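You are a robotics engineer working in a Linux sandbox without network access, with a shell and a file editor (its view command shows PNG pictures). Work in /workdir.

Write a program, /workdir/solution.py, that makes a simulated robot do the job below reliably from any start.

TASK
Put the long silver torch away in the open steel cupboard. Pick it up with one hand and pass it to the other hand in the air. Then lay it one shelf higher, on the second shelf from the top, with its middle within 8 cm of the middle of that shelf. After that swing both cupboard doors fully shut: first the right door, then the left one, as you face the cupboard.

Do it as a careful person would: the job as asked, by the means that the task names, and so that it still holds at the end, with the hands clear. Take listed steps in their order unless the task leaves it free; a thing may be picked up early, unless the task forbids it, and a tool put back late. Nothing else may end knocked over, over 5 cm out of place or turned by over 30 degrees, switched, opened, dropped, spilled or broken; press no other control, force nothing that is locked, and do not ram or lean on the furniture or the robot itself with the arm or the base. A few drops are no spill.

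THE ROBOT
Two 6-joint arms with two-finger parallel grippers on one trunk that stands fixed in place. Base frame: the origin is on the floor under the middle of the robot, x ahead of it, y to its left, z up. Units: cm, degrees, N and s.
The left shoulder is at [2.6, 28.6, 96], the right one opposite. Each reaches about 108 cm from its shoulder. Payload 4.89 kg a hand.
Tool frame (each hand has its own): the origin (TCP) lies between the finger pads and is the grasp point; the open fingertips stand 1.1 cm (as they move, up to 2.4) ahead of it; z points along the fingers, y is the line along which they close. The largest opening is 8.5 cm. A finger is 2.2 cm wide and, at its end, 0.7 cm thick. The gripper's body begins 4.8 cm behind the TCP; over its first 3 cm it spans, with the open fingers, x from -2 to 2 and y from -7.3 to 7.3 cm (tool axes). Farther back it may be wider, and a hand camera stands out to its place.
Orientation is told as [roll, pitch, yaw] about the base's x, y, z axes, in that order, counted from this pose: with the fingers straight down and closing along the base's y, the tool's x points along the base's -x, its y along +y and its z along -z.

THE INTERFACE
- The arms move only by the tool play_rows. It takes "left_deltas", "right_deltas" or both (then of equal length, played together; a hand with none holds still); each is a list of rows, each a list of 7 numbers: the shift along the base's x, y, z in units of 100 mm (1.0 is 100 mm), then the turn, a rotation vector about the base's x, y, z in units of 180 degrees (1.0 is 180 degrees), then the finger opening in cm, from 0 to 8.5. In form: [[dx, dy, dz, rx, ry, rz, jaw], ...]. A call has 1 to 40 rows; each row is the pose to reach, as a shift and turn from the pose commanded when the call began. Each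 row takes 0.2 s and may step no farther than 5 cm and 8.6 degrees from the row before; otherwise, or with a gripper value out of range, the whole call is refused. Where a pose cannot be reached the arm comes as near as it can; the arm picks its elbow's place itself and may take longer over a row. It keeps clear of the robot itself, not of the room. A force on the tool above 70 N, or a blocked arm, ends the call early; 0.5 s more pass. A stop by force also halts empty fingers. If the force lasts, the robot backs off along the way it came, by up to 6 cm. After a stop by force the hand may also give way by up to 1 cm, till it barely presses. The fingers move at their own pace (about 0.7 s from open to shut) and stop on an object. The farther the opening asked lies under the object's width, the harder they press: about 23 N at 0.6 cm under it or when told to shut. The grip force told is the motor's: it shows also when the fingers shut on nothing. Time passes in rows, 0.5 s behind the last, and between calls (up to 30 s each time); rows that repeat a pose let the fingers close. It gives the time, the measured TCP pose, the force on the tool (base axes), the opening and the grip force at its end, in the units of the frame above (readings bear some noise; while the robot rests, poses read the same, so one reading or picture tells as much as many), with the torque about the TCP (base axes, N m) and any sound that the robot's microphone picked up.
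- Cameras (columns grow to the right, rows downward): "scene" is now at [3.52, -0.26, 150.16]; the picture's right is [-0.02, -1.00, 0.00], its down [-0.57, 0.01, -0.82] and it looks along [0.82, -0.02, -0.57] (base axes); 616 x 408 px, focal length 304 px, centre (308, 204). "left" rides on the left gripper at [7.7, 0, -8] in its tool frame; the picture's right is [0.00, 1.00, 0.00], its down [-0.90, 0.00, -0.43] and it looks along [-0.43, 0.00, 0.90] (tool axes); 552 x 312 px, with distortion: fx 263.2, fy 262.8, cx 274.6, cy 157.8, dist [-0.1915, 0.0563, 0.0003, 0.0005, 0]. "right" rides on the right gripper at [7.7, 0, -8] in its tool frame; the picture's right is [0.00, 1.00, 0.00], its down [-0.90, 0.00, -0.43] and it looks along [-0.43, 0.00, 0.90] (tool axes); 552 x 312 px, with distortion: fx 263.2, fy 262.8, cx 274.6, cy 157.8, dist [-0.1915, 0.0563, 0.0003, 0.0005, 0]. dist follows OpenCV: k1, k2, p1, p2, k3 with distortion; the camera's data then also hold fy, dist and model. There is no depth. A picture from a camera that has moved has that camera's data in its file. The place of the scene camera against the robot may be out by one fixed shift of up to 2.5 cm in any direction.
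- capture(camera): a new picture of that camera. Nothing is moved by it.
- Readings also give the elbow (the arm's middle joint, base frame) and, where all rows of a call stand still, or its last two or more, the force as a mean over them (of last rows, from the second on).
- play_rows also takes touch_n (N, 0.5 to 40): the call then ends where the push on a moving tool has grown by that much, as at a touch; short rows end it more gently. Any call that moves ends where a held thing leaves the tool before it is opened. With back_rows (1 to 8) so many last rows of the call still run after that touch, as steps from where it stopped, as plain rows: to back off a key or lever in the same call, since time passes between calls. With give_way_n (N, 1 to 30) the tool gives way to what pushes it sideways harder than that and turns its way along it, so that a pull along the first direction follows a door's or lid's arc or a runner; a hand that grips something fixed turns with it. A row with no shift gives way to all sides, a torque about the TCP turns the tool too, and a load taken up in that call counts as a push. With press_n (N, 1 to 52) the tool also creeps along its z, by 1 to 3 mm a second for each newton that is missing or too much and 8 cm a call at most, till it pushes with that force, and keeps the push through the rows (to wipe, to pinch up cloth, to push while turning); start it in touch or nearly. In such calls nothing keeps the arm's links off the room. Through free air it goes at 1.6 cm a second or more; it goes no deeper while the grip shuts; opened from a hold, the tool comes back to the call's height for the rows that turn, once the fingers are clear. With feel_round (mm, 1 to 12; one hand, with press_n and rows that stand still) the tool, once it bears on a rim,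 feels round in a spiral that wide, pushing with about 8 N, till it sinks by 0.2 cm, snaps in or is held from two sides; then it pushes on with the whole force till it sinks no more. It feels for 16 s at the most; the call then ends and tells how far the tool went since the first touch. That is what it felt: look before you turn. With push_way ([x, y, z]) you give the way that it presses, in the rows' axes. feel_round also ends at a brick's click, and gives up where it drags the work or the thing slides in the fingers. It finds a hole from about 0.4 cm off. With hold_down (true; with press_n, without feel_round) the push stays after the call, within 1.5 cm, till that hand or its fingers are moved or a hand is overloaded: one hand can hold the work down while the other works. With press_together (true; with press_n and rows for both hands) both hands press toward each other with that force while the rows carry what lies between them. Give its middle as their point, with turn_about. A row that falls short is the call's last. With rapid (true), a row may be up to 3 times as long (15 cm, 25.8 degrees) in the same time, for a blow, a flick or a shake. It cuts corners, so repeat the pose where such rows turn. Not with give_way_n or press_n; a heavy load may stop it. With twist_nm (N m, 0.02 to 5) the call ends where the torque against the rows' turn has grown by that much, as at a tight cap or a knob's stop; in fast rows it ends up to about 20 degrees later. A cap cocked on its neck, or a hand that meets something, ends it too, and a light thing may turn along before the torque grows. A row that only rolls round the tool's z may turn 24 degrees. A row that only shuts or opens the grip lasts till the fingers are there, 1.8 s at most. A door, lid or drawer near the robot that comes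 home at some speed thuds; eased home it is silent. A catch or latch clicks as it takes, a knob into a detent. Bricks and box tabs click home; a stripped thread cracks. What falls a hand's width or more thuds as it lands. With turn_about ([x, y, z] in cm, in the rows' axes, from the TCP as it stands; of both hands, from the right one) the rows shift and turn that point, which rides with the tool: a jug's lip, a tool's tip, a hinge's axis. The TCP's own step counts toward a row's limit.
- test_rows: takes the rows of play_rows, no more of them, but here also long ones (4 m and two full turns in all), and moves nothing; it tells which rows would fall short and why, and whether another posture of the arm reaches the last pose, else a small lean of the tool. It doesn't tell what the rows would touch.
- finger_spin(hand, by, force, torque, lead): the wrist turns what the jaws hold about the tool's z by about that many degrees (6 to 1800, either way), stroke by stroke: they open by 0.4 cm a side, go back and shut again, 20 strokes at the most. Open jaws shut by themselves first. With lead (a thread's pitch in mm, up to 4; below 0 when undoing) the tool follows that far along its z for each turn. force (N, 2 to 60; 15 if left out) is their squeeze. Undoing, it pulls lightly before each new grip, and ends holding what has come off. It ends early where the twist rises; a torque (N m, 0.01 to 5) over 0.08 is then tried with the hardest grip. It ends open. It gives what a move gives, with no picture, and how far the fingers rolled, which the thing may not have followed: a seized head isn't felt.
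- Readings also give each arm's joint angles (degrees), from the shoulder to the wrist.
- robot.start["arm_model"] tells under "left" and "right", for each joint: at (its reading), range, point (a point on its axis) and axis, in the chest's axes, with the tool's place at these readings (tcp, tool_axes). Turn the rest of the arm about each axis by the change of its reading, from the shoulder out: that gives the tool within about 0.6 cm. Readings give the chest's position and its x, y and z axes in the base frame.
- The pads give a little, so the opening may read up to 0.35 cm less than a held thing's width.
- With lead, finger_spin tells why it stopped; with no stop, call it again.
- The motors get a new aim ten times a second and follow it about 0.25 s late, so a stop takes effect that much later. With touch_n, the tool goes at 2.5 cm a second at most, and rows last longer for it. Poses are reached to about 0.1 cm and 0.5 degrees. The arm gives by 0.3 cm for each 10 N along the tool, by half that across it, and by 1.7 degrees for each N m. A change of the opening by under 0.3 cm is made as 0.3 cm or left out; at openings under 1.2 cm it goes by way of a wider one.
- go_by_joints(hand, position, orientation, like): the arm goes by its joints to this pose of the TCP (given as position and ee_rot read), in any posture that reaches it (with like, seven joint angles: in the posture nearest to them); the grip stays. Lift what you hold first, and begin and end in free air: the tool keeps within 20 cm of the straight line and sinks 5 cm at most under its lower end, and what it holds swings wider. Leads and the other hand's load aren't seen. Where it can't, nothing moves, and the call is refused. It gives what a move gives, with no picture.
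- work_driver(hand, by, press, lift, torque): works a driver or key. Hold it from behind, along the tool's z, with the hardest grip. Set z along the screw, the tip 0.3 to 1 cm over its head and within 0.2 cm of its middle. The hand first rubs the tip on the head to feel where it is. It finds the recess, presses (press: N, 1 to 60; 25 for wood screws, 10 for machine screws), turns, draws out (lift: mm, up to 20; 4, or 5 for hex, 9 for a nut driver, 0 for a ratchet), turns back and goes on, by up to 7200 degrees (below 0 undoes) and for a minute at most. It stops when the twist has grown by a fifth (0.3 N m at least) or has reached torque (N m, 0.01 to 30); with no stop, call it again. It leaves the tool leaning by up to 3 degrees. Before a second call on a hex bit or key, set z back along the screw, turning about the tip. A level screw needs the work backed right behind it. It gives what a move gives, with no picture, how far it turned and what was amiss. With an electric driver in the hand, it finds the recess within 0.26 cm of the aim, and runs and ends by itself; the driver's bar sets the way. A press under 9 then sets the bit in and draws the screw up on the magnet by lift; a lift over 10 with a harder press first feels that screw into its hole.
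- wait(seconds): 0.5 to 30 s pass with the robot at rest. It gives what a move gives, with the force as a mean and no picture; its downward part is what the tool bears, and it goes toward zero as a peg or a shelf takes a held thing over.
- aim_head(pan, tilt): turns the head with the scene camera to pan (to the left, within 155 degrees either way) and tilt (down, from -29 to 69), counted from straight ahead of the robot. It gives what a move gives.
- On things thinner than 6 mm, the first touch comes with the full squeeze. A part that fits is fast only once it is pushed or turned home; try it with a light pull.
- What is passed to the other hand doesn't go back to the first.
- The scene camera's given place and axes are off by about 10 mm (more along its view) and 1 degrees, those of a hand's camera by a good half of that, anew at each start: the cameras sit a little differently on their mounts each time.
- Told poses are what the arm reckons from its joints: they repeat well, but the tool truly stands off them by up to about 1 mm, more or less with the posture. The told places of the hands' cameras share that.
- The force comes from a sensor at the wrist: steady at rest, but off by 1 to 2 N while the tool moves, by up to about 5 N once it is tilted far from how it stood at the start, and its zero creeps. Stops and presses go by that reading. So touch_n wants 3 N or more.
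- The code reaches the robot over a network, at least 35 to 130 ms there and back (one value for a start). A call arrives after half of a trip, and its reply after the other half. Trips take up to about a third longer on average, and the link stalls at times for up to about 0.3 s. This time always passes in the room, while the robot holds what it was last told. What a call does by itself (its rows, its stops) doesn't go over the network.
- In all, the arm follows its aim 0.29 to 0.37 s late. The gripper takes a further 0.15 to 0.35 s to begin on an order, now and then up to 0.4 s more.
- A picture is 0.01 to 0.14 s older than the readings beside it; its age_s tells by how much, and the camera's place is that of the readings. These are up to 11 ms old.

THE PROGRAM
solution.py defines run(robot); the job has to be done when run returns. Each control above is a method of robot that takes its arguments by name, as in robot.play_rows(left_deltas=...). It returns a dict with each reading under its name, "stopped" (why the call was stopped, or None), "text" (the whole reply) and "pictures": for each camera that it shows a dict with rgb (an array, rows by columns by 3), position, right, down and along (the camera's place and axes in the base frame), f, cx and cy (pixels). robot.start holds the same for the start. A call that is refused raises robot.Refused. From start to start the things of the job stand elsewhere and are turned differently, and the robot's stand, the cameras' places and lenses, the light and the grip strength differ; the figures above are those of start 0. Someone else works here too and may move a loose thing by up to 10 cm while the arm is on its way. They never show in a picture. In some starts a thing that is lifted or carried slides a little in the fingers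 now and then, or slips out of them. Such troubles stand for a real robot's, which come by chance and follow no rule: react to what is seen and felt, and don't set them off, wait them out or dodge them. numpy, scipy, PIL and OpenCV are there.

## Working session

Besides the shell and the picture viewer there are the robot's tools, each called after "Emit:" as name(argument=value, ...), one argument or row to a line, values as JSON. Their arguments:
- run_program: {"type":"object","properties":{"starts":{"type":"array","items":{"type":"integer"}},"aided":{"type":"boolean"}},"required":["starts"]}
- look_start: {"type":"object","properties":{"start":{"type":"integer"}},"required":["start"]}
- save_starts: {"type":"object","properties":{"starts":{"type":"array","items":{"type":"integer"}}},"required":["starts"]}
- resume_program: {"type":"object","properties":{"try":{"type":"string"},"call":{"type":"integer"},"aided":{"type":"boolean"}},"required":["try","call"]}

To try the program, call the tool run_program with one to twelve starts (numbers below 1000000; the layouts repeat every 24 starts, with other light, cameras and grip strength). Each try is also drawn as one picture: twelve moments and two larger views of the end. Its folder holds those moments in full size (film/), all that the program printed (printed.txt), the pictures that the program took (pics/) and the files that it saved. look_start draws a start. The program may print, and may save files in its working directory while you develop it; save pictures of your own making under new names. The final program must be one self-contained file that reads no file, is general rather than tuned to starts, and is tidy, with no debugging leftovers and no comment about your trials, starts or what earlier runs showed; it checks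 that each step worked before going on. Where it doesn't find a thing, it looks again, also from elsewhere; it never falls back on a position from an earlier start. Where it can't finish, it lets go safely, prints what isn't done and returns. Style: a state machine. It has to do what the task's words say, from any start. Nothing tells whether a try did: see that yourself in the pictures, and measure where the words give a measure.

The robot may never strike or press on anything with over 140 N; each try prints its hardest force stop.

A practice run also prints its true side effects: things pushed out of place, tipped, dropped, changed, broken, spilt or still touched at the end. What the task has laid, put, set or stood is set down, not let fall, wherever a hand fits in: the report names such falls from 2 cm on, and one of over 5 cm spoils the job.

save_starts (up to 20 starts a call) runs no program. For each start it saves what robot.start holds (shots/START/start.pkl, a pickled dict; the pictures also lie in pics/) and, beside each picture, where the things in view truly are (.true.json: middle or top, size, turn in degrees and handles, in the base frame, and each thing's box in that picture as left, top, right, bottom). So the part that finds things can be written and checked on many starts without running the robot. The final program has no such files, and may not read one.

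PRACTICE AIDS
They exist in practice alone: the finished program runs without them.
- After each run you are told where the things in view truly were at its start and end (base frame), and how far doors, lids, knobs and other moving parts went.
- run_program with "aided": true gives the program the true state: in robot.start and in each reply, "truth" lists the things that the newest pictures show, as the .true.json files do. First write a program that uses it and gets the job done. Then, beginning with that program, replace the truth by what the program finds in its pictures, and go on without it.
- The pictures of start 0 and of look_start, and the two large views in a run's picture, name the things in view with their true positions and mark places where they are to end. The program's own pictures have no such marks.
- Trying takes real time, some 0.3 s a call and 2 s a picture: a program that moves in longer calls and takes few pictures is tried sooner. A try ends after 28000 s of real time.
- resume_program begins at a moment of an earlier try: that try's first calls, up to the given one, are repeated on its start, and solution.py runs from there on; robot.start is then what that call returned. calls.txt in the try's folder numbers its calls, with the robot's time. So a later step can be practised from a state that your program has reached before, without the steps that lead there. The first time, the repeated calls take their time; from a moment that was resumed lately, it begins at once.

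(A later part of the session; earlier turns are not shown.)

```bash
cd /workdir && cat src/50_view.py src/55_fit.py
```

```text
# ---------------------------------------------------------------- pictures

HEAD = np.array([0.0, 0.0, 150.0])


class View:
    """A picture with its camera; `mount` is the shared correction of that camera (shift, turn; its own axes)."""

    def __init__(self, name, picture, mount, balls, tool=None):
        self.name, self.mount, self.balls, self.tool = name, mount, balls, tool
        self.rgb = np.asarray(picture["rgb"], np.float32)
        self.told_eye = np.array(picture["position"], float)
        self.told_axes = Rotation.from_matrix([picture[k] for k in ("right", "down", "along")]).as_matrix()
        self.focal = np.array([picture["f"], picture.get("fy", picture["f"])], float)
        self.centre = np.array([picture["cx"], picture["cy"]], float) - 0.5
        self.dist = np.array(picture.get("dist", np.zeros(5)), float)
        self.size = np.array(self.rgb.shape[1::-1])
        self.light = np.log(self.rgb.mean(2) + 12.0)
        self._slopes = {}

    def camera(self, mount=None):
        mount = self.mount if mount is None else mount
        return (self.told_eye + mount[:3] @ self.told_axes,
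                Rotation.from_rotvec(mount[3:]).as_matrix() @ self.told_axes)

    @property
    def eye(self):
        return self.camera()[0]

    def project(self, points, mount=None):
        """Pixels of base-frame points; far outside the picture for those that it cannot show."""
        eye, axes = self.camera(mount)
        local = (points - eye) @ axes.T
        depth = np.maximum(local[..., 2], 1e-3)
        x, y = local[..., 0] / depth, local[..., 1] / depth
        square = x * x + y * y
        k1, k2, p1, p2, _ = self.dist
        scale = 1 + square * (k1 + k2 * square)
        u = x * scale + 2 * p1 * x * y + p2 * (square + 2 * x * x)
        v = y * scale + 2 * p2 * x * y + p1 * (square + 2 * y * y)
        pixels = np.stack([u, v], -1) * self.focal + self.centre
        return np.where((square < 5.0)[..., None], pixels, -999.0)

    def inside(self, pixels, border=2.0):
        return np.all((pixels >= border) & (pixels <= self.size - 1 - border), -1)

    def sample(self, image, pixels):
        """Bilinear values at the pixels, zero outside the picture."""
        flat = pixels.reshape(-1, 2).astype(np.float32)
        padded = np.zeros((-(-len(flat) // 512) * 512, 2), np.float32)
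        padded[:len(flat)] = flat
        values = cv2.remap(image, padded.reshape(-1, 512, 2), None, cv2.INTER_LINEAR)
        return values.reshape(-1, *image.shape[2:])[:len(flat)].reshape(pixels.shape[:-1] + image.shape[2:])

    def slopes(self, blur):
        """The brightness gradient less that of soft shading, scaled so that a step gives about its height."""
        if blur not in self._slopes:
            fine, broad = (np.dstack([ndimage.gaussian_filter(self.light, size, order=order) for order in ((0, 1), (1, 0))])
                           for size in (blur, 2.5 * blur))
            shading = (fine * broad).sum(-1, keepdims=True) / ((fine ** 2).sum(-1, keepdims=True) + 1e-12)
            self._slopes[blur] = 3.5 * blur * fine * np.clip(1 - shading, 0, 1)
        return self._slopes[blur]

    def rays(self):
        """Directions of every second pixel."""
        grid = np.dstack(np.meshgrid(np.arange(0.5, self.size[0], 2), np.arange(0.5, self.size[1], 2)))
        bent = (grid - self.centre) / self.focal
        flat = bent
        for _ in range(12):
            square = (flat ** 2).sum(-1, keepdims=True)
            flat = bent / (1 + square * (self.dist[0] + self.dist[1] * square))
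        return (unit(np.dstack([flat, np.ones(grid.shape[:2])])) @ self.camera()[1]).astype(np.float32)

    def depths(self, prisms, balls=None):
        """Distance to the nearest block or part of the robot, for each pixel."""
        eye, rays = self.eye, self.rays()
        out = np.full(rays.shape[:2], 999.0, np.float32)
        for x, y, half_x, half_y, low, high, yaw, rounding in prisms:
            rot = turn(2, yaw).astype(np.float32)
            origin, ways = (eye - [x, y, (low + high) / 2]) @ rot, rays @ rot + 1e-9
            half = np.array([half_x + rounding, half_y + rounding, (high - low) / 2])
            a, b = (-half - origin) / ways, (half - origin) / ways
            enter, leave = np.minimum(a, b).max(-1), np.maximum(a, b).min(-1)
            out = np.where((enter < leave) & (enter > 0), np.minimum(out, enter), out)
        for ball in self.balls if balls is None else balls:
            way = (ball[:3] - eye).astype(np.float32)
            far = np.linalg.norm(way)
            if far > ball[3] + 0.5:
                out = np.where(rays @ way > np.sqrt(far ** 2 - ball[3] ** 2), np.minimum(out, far - ball[3]), out)
        return cv2.resize(out.astype(np.float32), tuple(map(int, self.size)), interpolation=cv2.INTER_NEAREST)

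    def shows(self, points, depths, slack=2.0):
        """Which points are in the picture and not hidden."""
        pixels = self.project(points)
        return self.inside(pixels) & (self.sample(depths, pixels.round()) > np.linalg.norm(points - self.eye, axis=-1) - slack)

    def tints(self):
        """How blue and how red each pixel is against the grey of the cupboard, 0 to 1."""
        logs = np.log(cv2.GaussianBlur(self.rgb, (0, 0), 0.7) + 12.0)
        logs -= logs.mean(2, keepdims=True)
        logs -= np.median(logs.reshape(-1, 3), axis=0)
        warm = logs[..., 0] - logs[..., 2]
        return np.clip((-warm - 0.2) / 0.2, 0, 1), np.clip((logs[..., 0] - logs[..., 1] - 0.2) / 0.2, 0, 1)


class Eyes:
    """Takes views and keeps the corrections of the cameras."""

    def __init__(self, arms):
        self.arms = arms
        self.mounts = {name: np.zeros(6) for name in ("scene",) + HANDS}

    def view(self, name, picture):
        balls = []
        for hand in HANDS:
            centres, radii = body_balls(hand, self.arms.joints(hand), self.arms.width(hand))
            balls.append(np.column_stack([centres, radii + (0.25 if hand == name else 1.0)]))
        tool = self.arms.pose(name) + (self.arms.width(name),) if name in HANDS else None
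        return View(name, picture, self.mounts[name], np.vstack(balls), tool)

    def take(self, name):
        return self.view(name, self.arms.note(self.arms.robot.capture(camera=name))["pictures"][name])

    def glance(self, target):
        """Turns the head to a point and takes its view."""
        way = target - HEAD
        self.arms.note(self.arms.robot.aim_head(pan=float(np.degrees(np.arctan2(way[1], way[0]))),
                                                tilt=float(np.clip(np.degrees(np.arctan2(-way[2], np.hypot(*way[:2]))), -25, 65))))
        return self.take("scene")

# ---------------------------------------------------------------- finding the cupboard

MOUNT_SPREAD = {"scene": np.array([1.5, 1.5, 1.8, 0.015, 0.015, 0.015]),
                "left": np.array([0.35, 0.35, 0.55, 0.01, 0.01, 0.007])}
MOUNT_SPREAD["right"] = MOUNT_SPREAD["left"]
# Outline of one open finger: two ends (tool x, y beyond the pad's face, z beyond the tip) and a number of points.
FINGER_EDGES = [((1.1, 0.0, -0.39), (1.1, 0.51, -0.36), 3), ((-0.5, 0.0, 0.02), (0.625, 0.0, 0.0), 4),
                ((-1.13, 0.0, -3.47), (-1.13, 0.0, -0.62), 8), ((0.65, 1.34, -2.16), (0.65, 1.34, -3.26), 5),
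                ((1.95, 0.46, -4.61), (1.95, 0.61, -4.81), 3), ((1.95, 0.64, -4.92), (1.95, 0.64, -5.14), 2),
                ((0.65, 1.87, -4.18), (0.65, 2.36, -4.36), 4), ((1.35, 2.57, -4.7), (1.35, 2.79, -4.87), 3),
                ((1.35, 2.92, -5.28), (1.35, 2.8, -6.38), 8), ((1.95, -1.7, -6.45), (1.95, -1.35, -6.05), 4)]


def cupboard_edges(cupboard, eye):
    """Points on the edges that face the eye, and the direction of each."""
    rot = turn(2, cupboard.yaw)
    lines = []
    for z in SHELF_LEVELS:
        lines.append((cupboard.to_base([[SHELF_FRONT, m * (SHELF_HALF - 3), z - SHELF_LIP] for m in (-1, 1)]), 22, True))
        for m in (-1, 1):
            lines.append((cupboard.to_base([[x, m * SHELF_HALF, z] for x in (SHELF_FRONT + 2, SHELF_BACK - 12)]), 5,
                          eye[2] > z + 10))
    lines.append((cupboard.to_base([[SILL_X, m * (SHELF_HALF - 3), SILL_Z] for m in (-1, 1)]), 10, True))
    for side in HANDS:
        hinge, along, out = cupboard.door_axes(side, cupboard.doors[side])
        for face, way in ((hinge + DOOR_FRONT * out, out), (hinge + DOOR_BACK * out, -out)):
            edge = face + DOOR_WIDTH * along
            faced = (eye - face) @ way > 0
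            lines.append(([face + 3 * along + DOOR_FOOT * UP, edge - 2 * along + DOOR_FOOT * UP], 10, faced))
            lines.append(([edge + (DOOR_FOOT + 3) * UP, edge + (DOOR_TOP - 3) * UP], 36, faced != ((eye - edge) @ along > 0)))
    points = np.vstack([np.linspace(*ends, count) for ends, count, _ in lines])
    ways = np.vstack([np.tile(unit(ends[1] - ends[0]), (count, 1)) for ends, count, _ in lines])
    return points, ways, np.concatenate([np.full(count, faced) for _, count, faced in lines])


def finger_edges(view):
    """Points on the outline of the fingers that a hand camera sees, and the direction of each."""
    tcp, rot, jaw = view.tool
    points, ways = [], []
    for a, b, count in FINGER_EDGES:
        for s in (-1, 1):
            line = (np.linspace(a, b, count) + [0, jaw / 2, fingertip_reach(jaw)]) * [1, s, 1]
            points.append(line)
            ways.append(np.tile(unit(line[-1] - line[0]), (count, 1)))
    return tcp + np.vstack(points) @ rot.T, np.vstack(ways) @ rot.T


def edge_normals(view, points, ways):
    pixels = view.project(points)
    along = unit(view.project(points + 0.05 * ways) - pixels + 1e-9)
    return pixels, along[..., ::-1] * [1, -1]


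def edge_match(view, pixels, normals, blur, soft):
    """From -1 to 1: how well the picture has an edge with this normal at each pixel."""
    slope = view.sample(view.slopes(blur), pixels)
    across = (slope * normals).sum(-1) ** 2
    whole = (slope ** 2).sum(-1)
    return (2 * across - whole) / (whole + soft ** 2)


def climb(score, start, spread, rng, rounds=7, count=150):
    """Looks for a higher score near the start by sampling ever closer to the best so far."""
    best, shape = np.array(start, float), np.diag(np.asarray(spread, float))
    for _ in range(rounds):
        trials = best + rng.normal(size=(count, len(best))) @ shape
        trials[0] = best
        values = score(trials)
        order = np.argsort(-values)
        best, top = trials[order[0]], values[order[0]]
        elite = trials[order[:count // 10]] - best
        shape = np.linalg.cholesky(0.6 * elite.T @ elite / len(elite) + 0.2 * shape.T @ shape).T
    return best, top


def find_fingers(views, rng):
    """Corrects one hand camera until its open fingers are where its views show them; gives the match."""
    face = np.array([(x, s * JAW_OPEN / 2, fingertip_reach(JAW_OPEN) - back)
                     for s in (-1, 1) for x in (-0.9, -0.1, 0.7) for back in (0.6, 1.4, 2.2)])
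    outlines = []
    for view in views:
        tcp, rot, _ = view.tool
        points, ways = finger_edges(view)
        outward = edge_normals(view, points, ways)[1] * np.sign((points - tcp) @ rot[:, 1])[:, None]
        dark = np.clip((np.median(view.light) - view.light) / 0.4, 0, 1)
        outlines.append((view, np.vstack([points, tcp + face @ rot.T]), outward, dark))

    def score(shifts, blur):
        total = 0.0
        for view, points, outward, dark in outlines:
            pixels = view.project(points - (shifts @ view.told_axes)[:, None], np.r_[0, 0, 0, view.mount[3:]])
            slope = view.sample(view.slopes(blur), pixels[:, :len(outward)])
            edge = ((slope * outward).sum(-1) / np.sqrt((slope ** 2).sum(-1) + 0.08 ** 2)).clip(0, 1) ** 3
            total += edge.sum(1) / np.maximum(view.inside(pixels[:, :len(outward)]).sum(1), 50)
            total += 0.4 * view.sample(dark, pixels[:, len(outward):]).mean(1)
        return total / len(views)

    across, deep = np.arange(-1.4, 1.41, 0.1), np.arange(-2.2, 2.21, 0.2)
    grid = np.stack(np.meshgrid(across, across, deep), -1).reshape(-1, 3)
    scores, found = score(grid, 2.5), []
    for _ in range(6):
        start = grid[scores.argmax()]
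        scores[np.abs(grid - start).max(1) < 0.35] = -9.0
        found.append(climb(lambda s: score(s, 1.5), start, [0.08, 0.08, 0.12], rng, 5, 100))
    views[0].mount[:3], top = max(found, key=lambda f: f[1])
    return top


def nearest_edges(view, pixels, normals, reach):
    """For each pixel, the offset along its normal to the likeliest edge, and that edge's strength."""
    offsets = np.arange(-reach - 0.5, reach + 0.51, 0.5)
    beside = np.array([-2.0, 0.0, 2.0])[:, None, None, None] * (normals[:, None, ::-1] * [1, -1])
    slope = view.sample(view.slopes(0.9), pixels[:, None] + offsets[:, None] * normals[:, None] + beside).mean(0)
    across = np.abs((slope * normals[:, None]).sum(-1))
    middle = across[:, 1:-1]
    peaks = (middle >= across[:, :-2]) & (middle > across[:, 2:]) & (middle > 0.85 * np.linalg.norm(slope, axis=-1)[:, 1:-1])
    worth = np.sqrt(middle) * peaks * np.exp(-(offsets[1:-1] / reach) ** 2)
    rows, best = np.arange(len(pixels)), worth.argmax(1) + 1
    before, top, after = (across[rows, best + k] for k in (-1, 0, 1))
    fine = 0.25 * (before - after) / np.minimum(before - 2 * top + after, -1e-6)
    return offsets[best] + np.clip(fine, -0.25, 0.25), top * (worth.max(1) > 0)


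def fit_cupboard(cupboard, views, mounts, reaches):
    """Refines the cupboard's place, its doors' angles and the cameras' corrections; gives the share of edges found."""
    names = sorted({view.name for view in views})
    state = np.concatenate([[cupboard.x, cupboard.y, cupboard.yaw], [cupboard.doors[s] for s in HANDS]]
                           + [mounts[name] for name in names])
    expected = np.concatenate([state[:5], np.zeros(6 * len(names))])
    spread = np.concatenate([[10.0, 10.0, 0.1, 0.1, 0.1]] + [MOUNT_SPREAD[name] for name in names])

    def model(view, values):
        place = Cupboard(*values[:3], dict(zip(HANDS, values[3:5])))
        points, ways, faced = cupboard_edges(place, view.eye)
        if view.tool and view.tool[2] > JAW_OPEN - 0.3:
            near, near_ways = finger_edges(view)
            return np.vstack([points, near]), np.vstack([ways, near_ways]), faced
        return points, ways, faced

    depths = [view.depths(cupboard.prisms(spare=0.0)) for view in views]
    found = 0.0
    for reach in reaches:
        normal_matrix, pull = np.diag(spread ** -2.0), (expected - state) / spread ** 2
        hits = []
        for view, depth in zip(views, depths):
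            first = 5 + 6 * names.index(view.name)
            points, ways, faced = model(view, state)
            seen = view.shows(points, depth, 9.0)
            seen[:len(faced)] &= faced
            seen[len(faced):] = True
            pixels, normals = edge_normals(view, points[seen], ways[seen])
            own = np.flatnonzero(seen) >= len(faced)
            offsets, strength = nearest_edges(view, pixels, normals, reach)
            if own.any():
                offsets[own], strength[own] = nearest_edges(view, pixels[own], normals[own], 2.5)
            slopes = np.zeros((len(pixels), len(state)))
            for i in [0, 1, 2, 3, 4] + list(range(first, first + 6)):
                nudged = state.copy()
                nudged[i] += 1e-4
                moved = view.project((model(view, nudged)[0] if i < 5 else points)[seen], nudged[first:first + 6])
                slopes[:, i] = ((moved - pixels) * normals).sum(1) / 1e-4
            doubt = np.where(own, 2.5, reach)
            weight = np.clip(strength / 0.08, 0, 1) ** 2 / (1 + (offsets / (0.6 * doubt)) ** 2) ** 2 / (0.5 + 0.3 * doubt) ** 2
            normal_matrix += slopes.T @ (slopes * weight[:, None])
            pull += slopes.T @ (offsets * weight)
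            hits.append(((strength > 0.03) & (np.abs(offsets) < 1.5))[~own])
        state += np.linalg.solve(normal_matrix, pull)
        for i, name in enumerate(names):
            mounts[name][:] = state[5 + 6 * i:11 + 6 * i]
        found = np.concatenate(hits).mean()
    cupboard.x, cupboard.y, cupboard.yaw = state[:3]
    cupboard.doors = dict(zip(HANDS, state[3:5]))
    return found


def locate_cupboard(views, mounts):
    """Searches the views for the open cupboard; None if they do not show it."""
    def match(points, ways, blur):
        return sum(edge_match(view, *edge_normals(view, points, ways), blur, 0.1).sum(-1) for view in views)

    wide = dict.fromkeys(HANDS, np.radians(100.0))
    places = np.array([(x, y, 0.0) for x in np.arange(76.0, 132.0, 2.0) for y in np.arange(-50.0, 51.0, 2.0)])
    best = (-np.inf,)
    for yaw in np.radians(np.arange(-24.0, 25.0, 3.0)):
        points, ways, faced = cupboard_edges(Cupboard(0.0, 0.0, yaw, wide), turn(2, yaw) @ [-95.0, 0.0, 140.0])
        scores = match(points[faced][::2] + places[:, None], ways[faced][::2], 3.5)
        best = max(best, (scores.max(), *places[scores.argmax(), :2], yaw))
    cupboard = Cupboard(*best[1:], wide)
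    for side in HANDS:
        scores = {}
        for angle in np.radians(np.arange(60.0, 106.0)):
            cupboard.doors[side] = angle
            points, ways, faced = cupboard_edges(cupboard, views[0].eye)
            scores[angle] = match(points[faced], ways[faced], 3.0)
        cupboard.doors[side] = max(scores, key=scores.get)
    found = fit_cupboard(cupboard, views, mounts, (12, 10, 8, 6, 6, 5, 4, 4, 3, 3, 2.5, 2.5))
    return cupboard if found > 0.6 else None
```

```bash
cd /workdir && cat src/60_things.py src/70_holds.py src/75_plans.py
```

```text
# ---------------------------------------------------------------- finding the things on the shelves

# The torch from its tail to its lens: place along the axis from the middle, and radius.
TORCH_HALF, BODY_RADIUS, HEAD_RADIUS = 8.35, 1.5, 2.2
TORCH_PROFILE = np.array([(-TORCH_HALF, 1.45), (-6.4, BODY_RADIUS), (2.2, BODY_RADIUS), (3.9, HEAD_RADIUS),
                          (TORCH_HALF, HEAD_RADIUS)])
TORCH_LEAN, TORCH_REST = 0.057, 1.98  # how it lies: the slope of its axis and the height of its middle
BIN_HALF, BIN_HEIGHT = np.array([11.75, 7.5]), 12.5
ROUND_THINGS = {TORCH_SHELF: (2.9, 3.5, 7.8), GOAL_SHELF: (5.6, 5.6, 7.5)}  # coloured radius, radius, height


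def torch_radius(place):
    return np.interp(place, *TORCH_PROFILE.T)


def lying(poses, level):
    """Middle and axis (toward the lens) of a torch that lies at x, y, yaw."""
    x, y, yaw = np.moveaxis(np.asarray(poses, float), -1, 0)
    return (np.stack([x, y, np.full_like(x, level + TORCH_REST)], -1),
            unit(np.stack([np.cos(yaw), np.sin(yaw), np.full_like(x, TORCH_LEAN)], -1)))


def torch_balls(middle, axis):
    places = np.array([-7.1, -5.6, -4.1, -2.6, -1.1, 0.4, 1.9, 3.3, 4.9, 6.5])
    return np.column_stack([middle + places[:, None] * axis, torch_radius(places) + 0.1])


def torch_outline(middle, axis, eye):
    """Points on the torch's outline as the eye sees it, and the direction of the outline at each."""
    places = np.array([-7.4, -5.6, -4.3, -3.0, -1.7, -0.4, 0.8, 1.8, 2.7, 3.4, 4.5, 5.6, 6.7, 7.8])
    flare = (torch_radius(places + 0.1) - torch_radius(places - 0.1)) / 0.2
    middle, axis = middle[..., None, :], axis[..., None, :]
    sideways = np.cross(axis, middle - eye)
    far = np.linalg.norm(sideways, axis=-1, keepdims=True)
    sideways = sideways / far
    third = np.cross(axis, sideways)
    radii = torch_radius(places)[:, None]
    radii = radii / np.sqrt(np.maximum(1 - (radii / far) ** 2, 0.1))
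    points = [middle + places[:, None] * axis + s * radii * sideways for s in (-1, 1)]
    ways = [axis + s * flare[:, None] * sideways for s in (-1, 1)]
    angles = np.radians([-45.0, -15.0, 15.0, 45.0])[:, None]
    for end, radius in ((-TORCH_HALF, 1.25), (TORCH_HALF, 2.1)):
        sight = middle + end * axis - eye
        rim = third * -np.sign((third * sight).sum(-1, keepdims=True) * (end * axis * sight).sum(-1, keepdims=True))
        points.append(middle + end * axis + radius * (np.cos(angles) * rim + np.sin(angles) * sideways))
        ways.append(np.cos(angles) * sideways - np.sin(angles) * rim)
    return np.concatenate(points, -2), np.concatenate(ways, -2)


def torch_match(view, usable, middle, axis, coarse):
    """How well each torch's outline is in the picture, where it is usable; coarse is the blur in cm."""
    far = np.linalg.norm(middle.reshape(-1, 3).mean(0) - view.eye)
    blur = float(np.clip(np.round(2 * coarse * view.focal[0] / far) / 2, 1.0, 7.0))
    pixels, normals = edge_normals(view, *torch_outline(middle, axis, view.eye))
    return (edge_match(view, pixels, normals, blur, 0.08) * view.sample(usable, pixels)).mean(-1)


def shelf_grid(cupboard, level, step, front=0.0):
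    xs, ys = np.arange(SHELF_FRONT + front, SHELF_BACK - 1, step), np.arange(1 - SHELF_HALF, SHELF_HALF - 1, step)
    return cupboard.to_base(np.stack(np.meshgrid(xs, ys, [level]), -1).reshape(-1, 3))


def shelf_pixels(view, cupboard, level, things=(), wide=False):
    """1 where the picture shows that shelf and none of the robot or the things; wide takes in its front too."""
    rays = cv2.resize(view.rays(), tuple(map(int, view.size)))
    far = (level - view.eye[2]) / np.minimum(rays[..., 2], -1e-3)
    spot = cupboard.from_base(view.eye + far[..., None] * rays)
    on = (spot[..., 0] > SHELF_FRONT + (-14.0 if wide else 0.7)) & (spot[..., 0] < SHELF_BACK + 6) & (np.abs(spot[..., 1]) < SHELF_HALF + 3)
    on &= (view.depths(cupboard.prisms(spare=0.0) + list(things)) > far - 5.0) & (view.eye[2] > level)
    return cv2.erode(on.astype(np.float32), np.ones((3, 3)), borderValue=0)


def torch_pixels(view, cupboard, level, things, wide=False):
    """1 where a torch on that shelf could show in the picture."""
    coloured = cv2.dilate(np.maximum(*view.tints()), np.ones((5, 5)))
    small = [t[:2] + [t[2] * 0.95, t[3] * 0.95] + t[4:7] + [t[7] * 0.85] for t in things]
    return shelf_pixels(view, cupboard, level, small, wide) * (1 - coloured)


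def settle_torch(score, pose, rng):
    """The best pose near this one or near it turned end for end, and its score."""
    found = []
    for start in (pose, pose + [0.0, 0.0, np.pi]):
        near, _ = climb(lambda p: score(p, 0.3), start, [0.8, 0.8, 0.1], rng, 4, 100)
        found.append(climb(lambda p: score(p, 0.1), near, [0.2, 0.2, 0.03], rng, 5, 100))
    return max(found, key=lambda f: f[1])


def find_torch(views, cupboard, level, things, rng):
    """The likeliest x, y and yaw of the torch on a shelf, and its match in each view."""
    grid = shelf_grid(cupboard, level + TORCH_REST, 0.9, -1.0)
    masks, busy = [torch_pixels(view, cupboard, level, things) for view in views], np.zeros(len(grid))
    for view, mask in zip(views, masks):
        slope = np.linalg.norm(view.slopes(1.0), axis=-1)
        span_px = 1.5 * view.focal[0] / np.linalg.norm(grid.mean(0) - view.eye)
        busy += view.sample(cv2.GaussianBlur(slope ** 2 / (slope ** 2 + 0.1 ** 2) * mask, (0, 0), span_px), view.project(grid))

    def score(poses, coarse):
        return sum(torch_match(view, mask, *lying(poses, level), coarse) for view, mask in zip(views, masks))

    spots = grid[np.argsort(-busy)[:700], :2]
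    poses = np.array([(x, y, yaw) for yaw in np.radians(np.arange(0.0, 360.0, 9.0)) for x, y in spots])
    scores = np.concatenate([score(part, 0.45) for part in np.array_split(poses, 10)])
    found = []
    for _ in range(5):
        pose = poses[scores.argmax()]
        scores[(np.hypot(*(poses - pose)[:, :2].T) < 2.5) & (np.abs(wrap(poses[:, 2] - pose[2])) < 0.5)] = -9.0
        found.append(settle_torch(score, pose, rng))
    pose = max(found, key=lambda f: f[1])[0]
    return pose, [float(torch_match(view, mask, *lying(pose, level), 0.1)) for view, mask in zip(views, masks)]


def refind_torch(view, cupboard, level, things, pose, rng):
    """The torch's pose near the expected one, and its match."""
    mask = torch_pixels(view, cupboard, level, things, wide=True)
    return settle_torch(lambda poses, coarse: torch_match(view, mask, *lying(poses, level), coarse), pose, rng)


def find_bin(views, depths, blues, cupboard, rng):
    """The blue bin on the torch's shelf as a block, or None."""
    half = BIN_HALF - 0.5
    rim = [(x, s * half[1], 0.4) for x in np.linspace(-half[0], half[0], 7) for s in (-1, 1)]
    rim += [(s * half[0], y, 0.4) for y in np.linspace(-half[1], half[1], 5) for s in (-1, 1)]
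    rim += [(x, s * half[1], BIN_HEIGHT - 0.6) for x in np.linspace(-4.0, half[0], 5) for s in (-1, 1)]
    rim += [(-half[0], s * half[1], z) for z in (2.5, 5.0) for s in (-1, 1)]
    around = [(-half[0] - 1.6, y, 0.0) for y in np.linspace(-half[1], half[1], 8)]
    around += [(x, s * (half[1] + 1.6), 0.0) for x in np.linspace(-half[0], -4.0, 4) for s in (-1, 1)]
    signs = np.repeat([1.0, -1.0], [len(rim), len(around)])
    filled = [ndimage.binary_fill_holes(blue > 0.5).astype(np.float32) for blue in blues]

    def score(poses):
        points = np.array(rim + around) @ np.swapaxes(turn(2, poses[:, 2]), 1, 2)
        points = points + np.column_stack([poses[:, :2], np.full(len(poses), TORCH_SHELF)])[:, None]
        return sum((view.shows(points, depth) * signs * (2 * view.sample(mask, view.project(points)) - 1)).mean(1)
                   for view, depth, mask in zip(views, depths, filled))

    poses = np.array([(x, y, cupboard.yaw + yaw) for x, y, _ in shelf_grid(cupboard, 0.0, 1.5, 4.0) for yaw in (-0.3, 0.0, 0.3)])
    pose, top = climb(score, poses[score(poses).argmax()], [1.0, 1.0, 0.1], rng)
    return prism(*pose[:2], *BIN_HALF, TORCH_SHELF, TORCH_SHELF + BIN_HEIGHT, pose[2]) if top > 0.45 else None


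def round_match(view, depth, tint, spots, level):
    """How well a coloured upright cylinder shows at each spot, and how much of it could be seen."""
    radius, outer, height = ROUND_THINGS[level]
    toward = unit((view.eye - spots) * [1, 1, 0])[:, None]
    beside = np.cross(UP, toward)
    angles, highs = (a.reshape(-1, 1) for a in np.meshgrid(np.radians([-60, -30, 0, 30, 60]), [1.0, 2.5, 4.0, 5.2]))
    inner = spots[:, None] + radius * (np.cos(angles) * toward + np.sin(angles) * beside) + highs * UP
    around = np.array([(0, 1, 2), (0, -1, 2), (0, 1, 4), (0, -1, 4), (1, 0, 0), (0.8, 0.6, 0), (0.8, -0.6, 0), (0, 0, height)])
    rest = spots[:, None] + (outer + 0.3) * (around[:, :1] * toward + around[:, 1:2] * beside) + around[:, 2:] * UP
    seen = view.shows(inner, depth, 1.0)
    spill = (view.shows(rest, depth, 1.0) * view.sample(tint, view.project(rest))).mean(1)
    return (seen * (1.5 * view.sample(tint, view.project(inner)) - 0.5)).mean(1) - 0.7 * spill, seen.mean(1)


def find_things(views, cupboard, known, rng):
    """The bin, the spools and the tape as blocks; known ones stay where the views cannot tell."""
    depths = [view.depths(cupboard.prisms(spare=0.0)) for view in views]
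    tints = [view.tints() for view in views]
    old_bin = [t for t in known if not t[7]]
    new_bin = find_bin(views, depths, [blue for blue, _ in tints], cupboard, rng)
    things = [new_bin] if new_bin else old_bin
    depths = [np.minimum(depth, view.depths(things, [])) for view, depth in zip(views, depths)]
    blanks = [(view.depths(things, []) > 900).astype(np.float32) for view in views]
    for level, (_, radius, height) in ROUND_THINGS.items():
        grid = shelf_grid(cupboard, level, 0.6, 1.0)
        for colour in (0, 1):
            def score(spots):
                return sum(round_match(view, depth, tint[colour] * blank, spots, level)[0]
                           for view, depth, tint, blank in zip(views, depths, tints, blanks))

            scores = score(grid)
            while scores.max() > 0.5:
                x, y, _ = grid[scores.argmax()]
                things.append(prism(x, y, 0.0, 0.0, level, level + height, rounding=radius))
                scores[np.hypot(grid[:, 0] - x, grid[:, 1] - y) < 2 * radius] = -9.0
    for thing in known:
        spot = np.array([[thing[0], thing[1], thing[4]]])
        if thing[7] and not any(t[7] and t[4] == thing[4] and np.hypot(t[0] - thing[0], t[1] - thing[1]) < thing[7] for t in things):
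            looks = [round_match(view, depth, np.maximum(*tint), spot, thing[4]) for view, depth, tint in zip(views, depths, tints)]
            if not any(seen[0] > 0.7 and match[0] < -0.2 for match, seen in looks):
                things.append(thing)
    return things

# ---------------------------------------------------------------- holds on the torch
# A hold is the place gripped along the torch, how far ahead of the TCP that place lies,
# and the torch's angle from the tool's x toward its z.

def held(hold, tcp, rot):
    """Middle and axis of the torch in a hand."""
    place, depth, angle = np.moveaxis(np.asarray(hold, float), -1, 0)[..., None]
    axis = np.cos(angle) * rot[..., 0] + np.sin(angle) * rot[..., 2]
    return tcp + depth * rot[..., 2] - place * axis, axis


def hold_pose(hold, middle, axis, side):
    """The tool's pose for a hold, with the hand on this side of the torch."""
    place, depth, angle = np.moveaxis(np.asarray(hold, float), -1, 0)[..., None]
    side = unit(side - (side * axis).sum(-1, keepdims=True) * axis) * np.sign(np.cos(angle))
    x, z = np.cos(angle) * axis + np.sin(angle) * side, np.sin(angle) * axis - np.cos(angle) * side
    return middle + place * axis - depth * z, np.stack([x, np.cross(z, x), z], -1)


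def from_above(axis, roll):
    return np.cos(roll)[..., None] * UP + np.sin(roll)[..., None] * np.cross(axis, UP)


def torch_gaps(balls, middle, axis):
    """Gap of each ball to the torch."""
    offsets = balls[:, :3] - middle[..., None, :]
    along = (offsets * axis[..., None, :]).sum(-1)
    out = np.sqrt(np.maximum((offsets ** 2).sum(-1) - along ** 2, 0)) - torch_radius(along)
    over = np.abs(along) - TORCH_HALF
    return np.hypot(np.maximum(out, 0), np.maximum(over, 0)) + np.minimum(np.maximum(out, over), 0) - balls[:, 3]


def lowest(tcp, rot, jaw):
    """Height of the hand's lowest point."""
    balls = hand_balls(jaw)
    return tcp[..., 2] + (rot[..., 2, :] @ balls[:, :3].T - balls[:, 3]).min(-1)


def hold_measures(holds, width):
    """How far the pads reach past the torch's axis, the ends of their line of touch, and the room for the rest of the hand."""
    place, depth, angle = holds.T
    across, along = np.abs(np.cos(angle)) + 1e-6, np.abs(np.sin(angle)) + 1e-6
    ahead = fingertip_reach(width) - depth
    ends = np.column_stack([-np.minimum(1.1 / across, (3.75 - ahead) / along), np.minimum(1.1 / across, ahead / along)])
    ends = np.sort(place[:, None] + ends * np.where(np.sin(angle) < 0, -1, 1)[:, None], axis=1)
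    room = torch_gaps(hand_balls(width)[PAD_BALLS:], *held(holds, np.zeros(3), np.eye(3))).min(-1)
    return ahead * across + 1.1 * along, ends, room


def find_hold(views, tcp, rot, expected, rng):
    """The hold that the views show, and its match."""
    masks = [cv2.erode((view.depths([]) > np.linalg.norm(tcp - view.eye) + 1.5).astype(np.float32), np.ones((3, 3)), borderValue=0)
             for view in views]

    def score(holds, coarse):
        return sum(torch_match(view, mask, *held(holds, tcp, rot), coarse) for view, mask in zip(views, masks))

    def refine(start):
        near, _ = climb(lambda h: score(h, 0.25), start, [0.5, 0.4, 0.06], rng, 4, 100)
        return climb(lambda h: score(h, 0.08), near, [0.15, 0.12, 0.02], rng, 5, 100)

    holds = np.stack(np.meshgrid(np.arange(-8.0, 8.1, 0.8), np.arange(-1.5, 2.9, 0.6),
                                 expected[2] + np.radians(np.arange(-120.0, 121.0, 5.0))), -1).reshape(-1, 3)
    scores = score(holds, 0.4)
    found = []
    for _ in range(4):
        start = holds[scores.argmax()]
        scores[np.all(np.abs(holds - start) < [1.7, 1.3, 0.2], axis=1)] = -9.0
        found.append(refine(start))
    kept, moved = refine(expected), max(found, key=lambda f: f[1])
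    return moved if moved[1] > kept[1] + 0.05 else kept

# ---------------------------------------------------------------- planning
# Each planner tries many poses at random and keeps those with the most to spare.

Reach = namedtuple("Reach", "worth hold pose at away")
Passing = namedtuple("Passing", "giver_joints hold side")
GRIP_ZONES = {2 * BODY_RADIUS: (-TORCH_HALF, 2.2), 2 * HEAD_RADIUS: (3.9, TORCH_HALF)}
SWITCH_PLACE, SHELF_OPENING, AIR_OPENING, STAND_OFF, DOOR_STAND_OFF = 0.6, 2.0, 3.2, 10.0, 5.0


def hold_width(hold):
    return 2 * (HEAD_RADIUS if hold[0] > 3.0 else BODY_RADIUS)


def slack(q):
    """From 0 to 1: how far the joints are from their limits."""
    return np.nan_to_num(np.clip(np.minimum(q - JOINT_LOW, JOINT_HIGH - q).min(-1) / 0.15, 0, 1))


def judge_holds(holds, width):
    """What each hold on the part of the torch with this width is worth."""
    first, last = GRIP_ZONES[width]
    bite, ends, room = hold_measures(holds, width)
    margin = np.minimum(ends[:, 0] - first, last - ends[:, 1])
    worth = (3.0 * np.minimum(bite, 1.5) + np.minimum(margin, 1.5) + np.minimum(room, 1.2) - 0.6 * np.abs(np.sin(holds[:, 2]))
             - 0.7 * (np.abs(holds[:, 0] - SWITCH_PLACE) < 2.4) - 0.1 * np.abs(holds[:, 0]))
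    return np.where((bite > 0.7) & (margin > 0.2) & (room > 0.3), worth, -np.inf)


def judge_reaches(space, level, width, trials, cost, hold):
    """Holds, tool poses at the torch and away from it, worth and room for each trial."""
    flip, place, tilt, roll, rise, back, twist = trials[:, 3:].T
    middle, axis = lying(trials[:, :3], level)
    side = from_above(axis, roll)
    holds = np.column_stack([place, np.zeros(len(place)), np.where(flip, np.pi - tilt, tilt)]) if hold is None else np.tile(hold, (len(trials), 1))
    tcp, rot = hold_pose(holds, middle, axis, side)
    sunk = level - np.minimum(lowest(tcp, rot, width), lowest(tcp, rot, space.jaw))
    if hold is None:
        holds[:, 1] = np.maximum((sunk + 0.3) / -rot[:, 2, 2], 0.5)
        tcp, worth = tcp - holds[:, 1:2] * rot[..., 2], judge_holds(holds, width)
    else:
        raised = np.maximum(sunk + 0.1, 0)
        tcp, worth = tcp + raised[:, None] * UP, np.where(raised < 1.6, -6.0 * raised, -np.inf)
    off = rise[:, None] * side - back[:, None] * rot[..., 2]
    away = tcp + off, hold_pose(holds, middle, axis, from_above(axis, roll + twist))[1]
    q, q_away = inverse(space.hand, tcp, rot), inverse(space.hand, *away)
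    worth += (1.5 * np.minimum(slack(q), slack(q_away)) - (cost(trials[:, :3]) if cost else 0.0) - np.abs(roll) - np.abs(twist)
              + 0.3 * np.minimum(off[:, 2], 7.0) + 0.1 * np.minimum(-(off * rot[..., 2]).sum(1), 9.0))
    usable = np.flatnonzero(np.isfinite(worth + q[:, 0] + q_away[:, 0]) & (off[:, 2] > 4.0))
    room = np.full(len(trials), -np.inf)
    for part in np.array_split(usable[np.argsort(-worth[usable])], len(usable) // 800 + 1)[:5]:
        if (room > 2.2).sum() < 60:
            room[part] = np.minimum(np.minimum(space.gap(q[part]), space.gap(q_away[part])), 2.5)
    return holds, (tcp, rot), away, worth, room


def shelf_reaches(space, level, poses, rng, cost=None, hold=None):
    """Ways for a hand to be at a lying torch, in any hold or the given one; the best first.

    With a function that tells their cost, poses near those given are tried too.
    """
    found = []
    for width in GRIP_ZONES if hold is None else [hold_width(hold)]:
        opened = space._replace(jaw=width + SHELF_OPENING)
        first, last = GRIP_ZONES[width]
        low, high = np.array([[first + 1, -1.15, -0.55, 0, 2, -0.6], [last - 1, 1.15, 0.55, 6, 9, 0.6]])
        spread = np.r_[np.array([8.0, 16.0, 1.5]) * bool(cost), 0.0, high - low]
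        trials = np.column_stack([poses, rng.integers(2, size=len(poses)), rng.uniform(low, high, (len(poses), 6))])
        for scatter in (0.12, 0.08, 0.05, 0.03, None):
            holds, at, away, worth, room = judge_reaches(opened, level, width, trials, cost, hold)
            order = np.argsort(-worth - 3.0 * room)[:min(np.isfinite(room).sum(), 100)]
            if scatter is None or not len(order) or (len(trials) == len(poses) and (room > 2.2).sum() >= 60):
                break
            trials = np.tile(trials[order], (30, 1))
            trials[len(order):] += scatter * spread * rng.normal(size=trials[len(order):].shape)
            trials[:, 4:] = np.clip(trials[:, 4:], low, high)
        for i in order[:50]:
            tcps, rots = straight(at[0][i], at[1][i], away[0][i], away[1][i], np.linspace(0, 1, 7))
            spare = opened.gap(inverse(space.hand, tcps, rots)).min()
            middle, axis = lying(trials[i, :3], level)
            past = torch_gaps(hand_balls(opened.jaw), apply(rots.swapaxes(1, 2), middle - tcps), axis @ rots).min()
            torch = torch_balls(middle, axis)
            swept = prism_gaps(torch[:, :3] + (tcps - tcps[0])[:, None], torch[:, 3], space.prisms).min(1)
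            if spare > 0.8 and past > 0.3 and swept.min() > (min(swept[0], 0.5) - 0.2 if hold is None else 1.0):
                found.append(Reach(worth[i] + 2.0 * min(spare, 2.5) + min(past, 0.9) + min(swept.min(), 2.0), holds[i],
                                   trials[i, :3], (tcps[0], rots[0]), (tcps[-1], rots[-1])))
    return sorted(found, key=lambda reach: -reach.worth)


def hand_cover(jaw, tcp, rot):
    balls = hand_balls(jaw)
    return tcp[..., None, :] + balls[:, :3] @ np.swapaxes(rot, -1, -2), balls[:, 3]


def plan_passing(giver, taker, hold, lays, joints, region, rng):
    """Where the giver offers the torch and how the taker grips it, so that it can lay it down; None if nowhere."""
    count = 60000
    rot = Rotation.random(count, rng).as_matrix()
    tcp = rng.uniform(*region, (count, 3))
    tcp[:count // 10], rot[:count // 10] = forward(giver.hand, joints[giver.hand])
    choice, side = rng.integers(len(lays), size=count), rng.normal(size=(count, 3))
    holds = np.array([lay.hold for lay in lays])[choice]
    tcp2, rot2 = hold_pose(holds, *held(hold, tcp, rot), side)
    q, q2 = inverse(giver.hand, tcp, rot), inverse(taker.hand, tcp2, rot2)
    back = inverse(giver.hand, tcp - STAND_OFF * rot[..., 2], rot)
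    back2 = inverse(taker.hand, tcp2 - STAND_OFF * rot2[..., 2], rot2)
    ends = np.array([inverse(taker.hand, *lay.away) for lay in lays])[choice]
    worth = (np.array([lay.worth for lay in lays])[choice] + 2.0 * np.minimum.reduce([slack(j) for j in (q, q2, back, back2)])
             - 0.02 * (span(q, joints[giver.hand]) + span(q2, ends) + 0.5 * span(back2, joints[taker.hand])))
    usable = np.flatnonzero(np.isfinite(worth + back[:, 0]) & (np.abs(holds[:, 0] - hold[0]) > 3.0))
    usable = usable[np.argsort(-worth[usable])[:2500]]
    room = np.minimum(np.minimum(giver.gap(q[usable]), taker.gap(q2[usable])), 5.0)
    usable, room = usable[room > 2.0], room[room > 2.0]
    apart = ball_gap(*hand_cover(giver.jaw, tcp[usable], rot[usable]), *hand_cover(taker.jaw, tcp2[usable], rot2[usable]))
    best = (-np.inf, None)
    for i in usable[np.argsort(-worth[usable] - 0.6 * room - 1.5 * np.minimum(apart, 3.0))[:40]]:
        steps = np.linspace(0.0, STAND_OFF, 6)[:, None]
        leaving = inverse(giver.hand, tcp[i] - steps * rot[i, :, 2], rot[i])
        coming = inverse(taker.hand, tcp2[i] - steps * rot2[i, :, 2], rot2[i])
        room = min(giver.gap(leaving).min(), taker.gap(coming).min())
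        if room > 2.0:
            (mine, radii), (theirs, other_radii) = body_balls(giver.hand, leaving, giver.jaw), body_balls(taker.hand, coming, taker.jaw)
            apart = min(ball_gap(mine[0], radii, theirs, other_radii).min(), ball_gap(mine, radii, theirs[0], other_radii).min())
            total = worth[i] + 0.6 * min(room, 5.0) + 1.5 * min(apart, 3.0)
            if apart > 1.0 and total > best[0]:
                best = (total, Passing(q[i], holds[i], side[i]))
    return best[1]


def push_poses(cupboard, side, face, style, angles):
    """Tool poses with the shut fingertips on a door's front (face 1) or back (-1), at these angles of the door.

    A style is the distance from the hinge, the height, the tool's slant to the open and to the shut door, its pitch
    and its roll. Also gives the way out of that face, and how far the rest of the hand stays behind the fingertips.
    """
    radius, height, open_slant, shut_slant, pitch, roll = style
    hinge, along, out = (np.array(part) for part in zip(*(cupboard.door_axes(side, angle) for angle in angles)))
    spot, out = hinge + radius * along + (DOOR_FRONT if face > 0 else DOOR_BACK) * out + height * UP, face * out
    slant = (shut_slant + (open_slant - shut_slant) * np.asarray(angles) / np.radians(100.0))[:, None]
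    behind = np.cos(slant) * out + np.sin(slant) * along
    rot = tool_frame(-np.cos(pitch) * behind - np.sin(pitch) * UP, np.cross(UP, behind)) @ turn(2, roll)
    centres, radii = hand_cover(0.0, np.zeros(3), rot)
    ahead = radii - (centres * out[:, None]).sum(-1)
    tips = ahead[:, :PAD_BALLS].max(1)
    return spot + tips[:, None] * out, rot, out, (tips - ahead[:, PAD_BALLS:].max(1)).min()


def plan_push(space, cupboard, side, face, target, joints, rng):
    """Styles for pushing a door to the target angle, the best first."""
    angles = np.linspace(cupboard.doors[side], target, 9)
    low, high = np.array([[24.0, 84.0, -0.3, -0.8, -0.3, -np.pi], [35.0, 140.0, 0.8, 0.7, 0.8, np.pi]])
    found = []
    for trial in range(1500):
        style = rng.uniform(low, high)
        if trial > 700 and found:
            style = np.clip(max(found, key=lambda f: f[0])[1] + 0.08 * (high - low) * rng.normal(size=6), low, high)
        tcp, rot, out, spare = push_poses(cupboard, side, face, style, angles)
        ends = [0, len(angles) - 1]
        q = inverse(space.hand, np.vstack([tcp, tcp[ends] + DOOR_STAND_OFF * out[ends]]), np.vstack([rot, rot[ends]]))
        if spare > 1.0 and np.isfinite(q).all() and np.abs(np.diff(q[:len(angles)], axis=0)).max() < 0.7:
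            centres, radii = body_balls(space.hand, q, 0.0)
            rest = np.r_[:len(ARM_BALLS), len(ARM_BALLS) + PAD_BALLS:len(radii)]
            to_door = min(prism_gaps(balls[rest], radii[rest], cupboard.door_prisms(side, angle)).min()
                          for balls, angle in zip(centres, angles))
            room = space.gap(q).min()
            if to_door > 1.0 and room > 1.5:
                found.append((2.0 * min(to_door, 3.0) + min(room, 4.0) + 2.0 * slack(q).min() + 0.1 * style[0]
                              - 2.0 * np.hypot(style[3], style[4]) - 0.01 * span(q[0], joints), style))
    return [style for _, style in sorted(found, key=lambda f: -f[0])]


def plan_watching(space, eye, target, joints, rng):
    """Joint angles that put the hand camera near this place, looking at the target; the best first."""
    count = 3000
    eyes = eye + rng.normal(size=(count, 3)) * rng.uniform(0.0, 9.0, (count, 1)) * [1.0, 1.0, 0.4]
    roll = rng.normal(0.0, 0.3, count) + np.pi * rng.integers(2, size=count)
    lens = tool_frame(target - eyes, -UP) @ turn(2, roll)
    rot = lens @ Rotation.from_matrix(LENS_AXES).as_matrix()
    q = inverse(space.hand, eyes - apply(rot, LENS_PLACE), rot)
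    room = space.gap(q)
    worth = (np.minimum(room, 5.0) + slack(q) - 0.25 * np.linalg.norm(eyes - eye, axis=1) - 3.0 * np.abs(np.sin(roll))
             - 2.0 * (np.cos(roll) < 0) - 0.005 * span(q, joints))
    return [q[i] for i in np.argsort(-np.where(room > 2.5, worth, -np.inf))[:min(5, (room > 2.5).sum())]]


def plan_resting(space, cupboard, joints, rng):
    """Joint angles out of the way of the doors, the other arm and the head's view; the best first."""
    m = SIDE[space.hand]
    kept_free = [cupboard.block(HINGE_X - DOOR_WIDTH, 0, -200, 200, 0, 300), prism(50, -36 * m, 50, 50, 0, 300),
                 prism(-70, 0, 50, 200, 0, 300), prism(0, 0, 200, 200, 190, 300), prism(0, 0, 200, 200, 0, 85)]
    q = rng.uniform(JOINT_LOW, JOINT_HIGH, (4000, 6))
    q[:, :2] = rng.uniform([-0.4, -0.7], [0.6, 0.0], (len(q), 2))
    q[:, 5] = joints[5]
    q[0] = joints
    spare = prism_gaps(*body_balls(space.hand, q, space.jaw), kept_free).min(1)
    usable = np.argsort(-spare)[:600]
    room = space.gap(q[usable])
    worth = np.minimum(spare[usable], 3.0) + np.minimum(room, 4.0) + slack(q[usable]) - 0.02 * span(q[usable], joints)
    return [q[usable[i]] for i in np.argsort(-worth)[:5] if room[i] > 1.0]
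```

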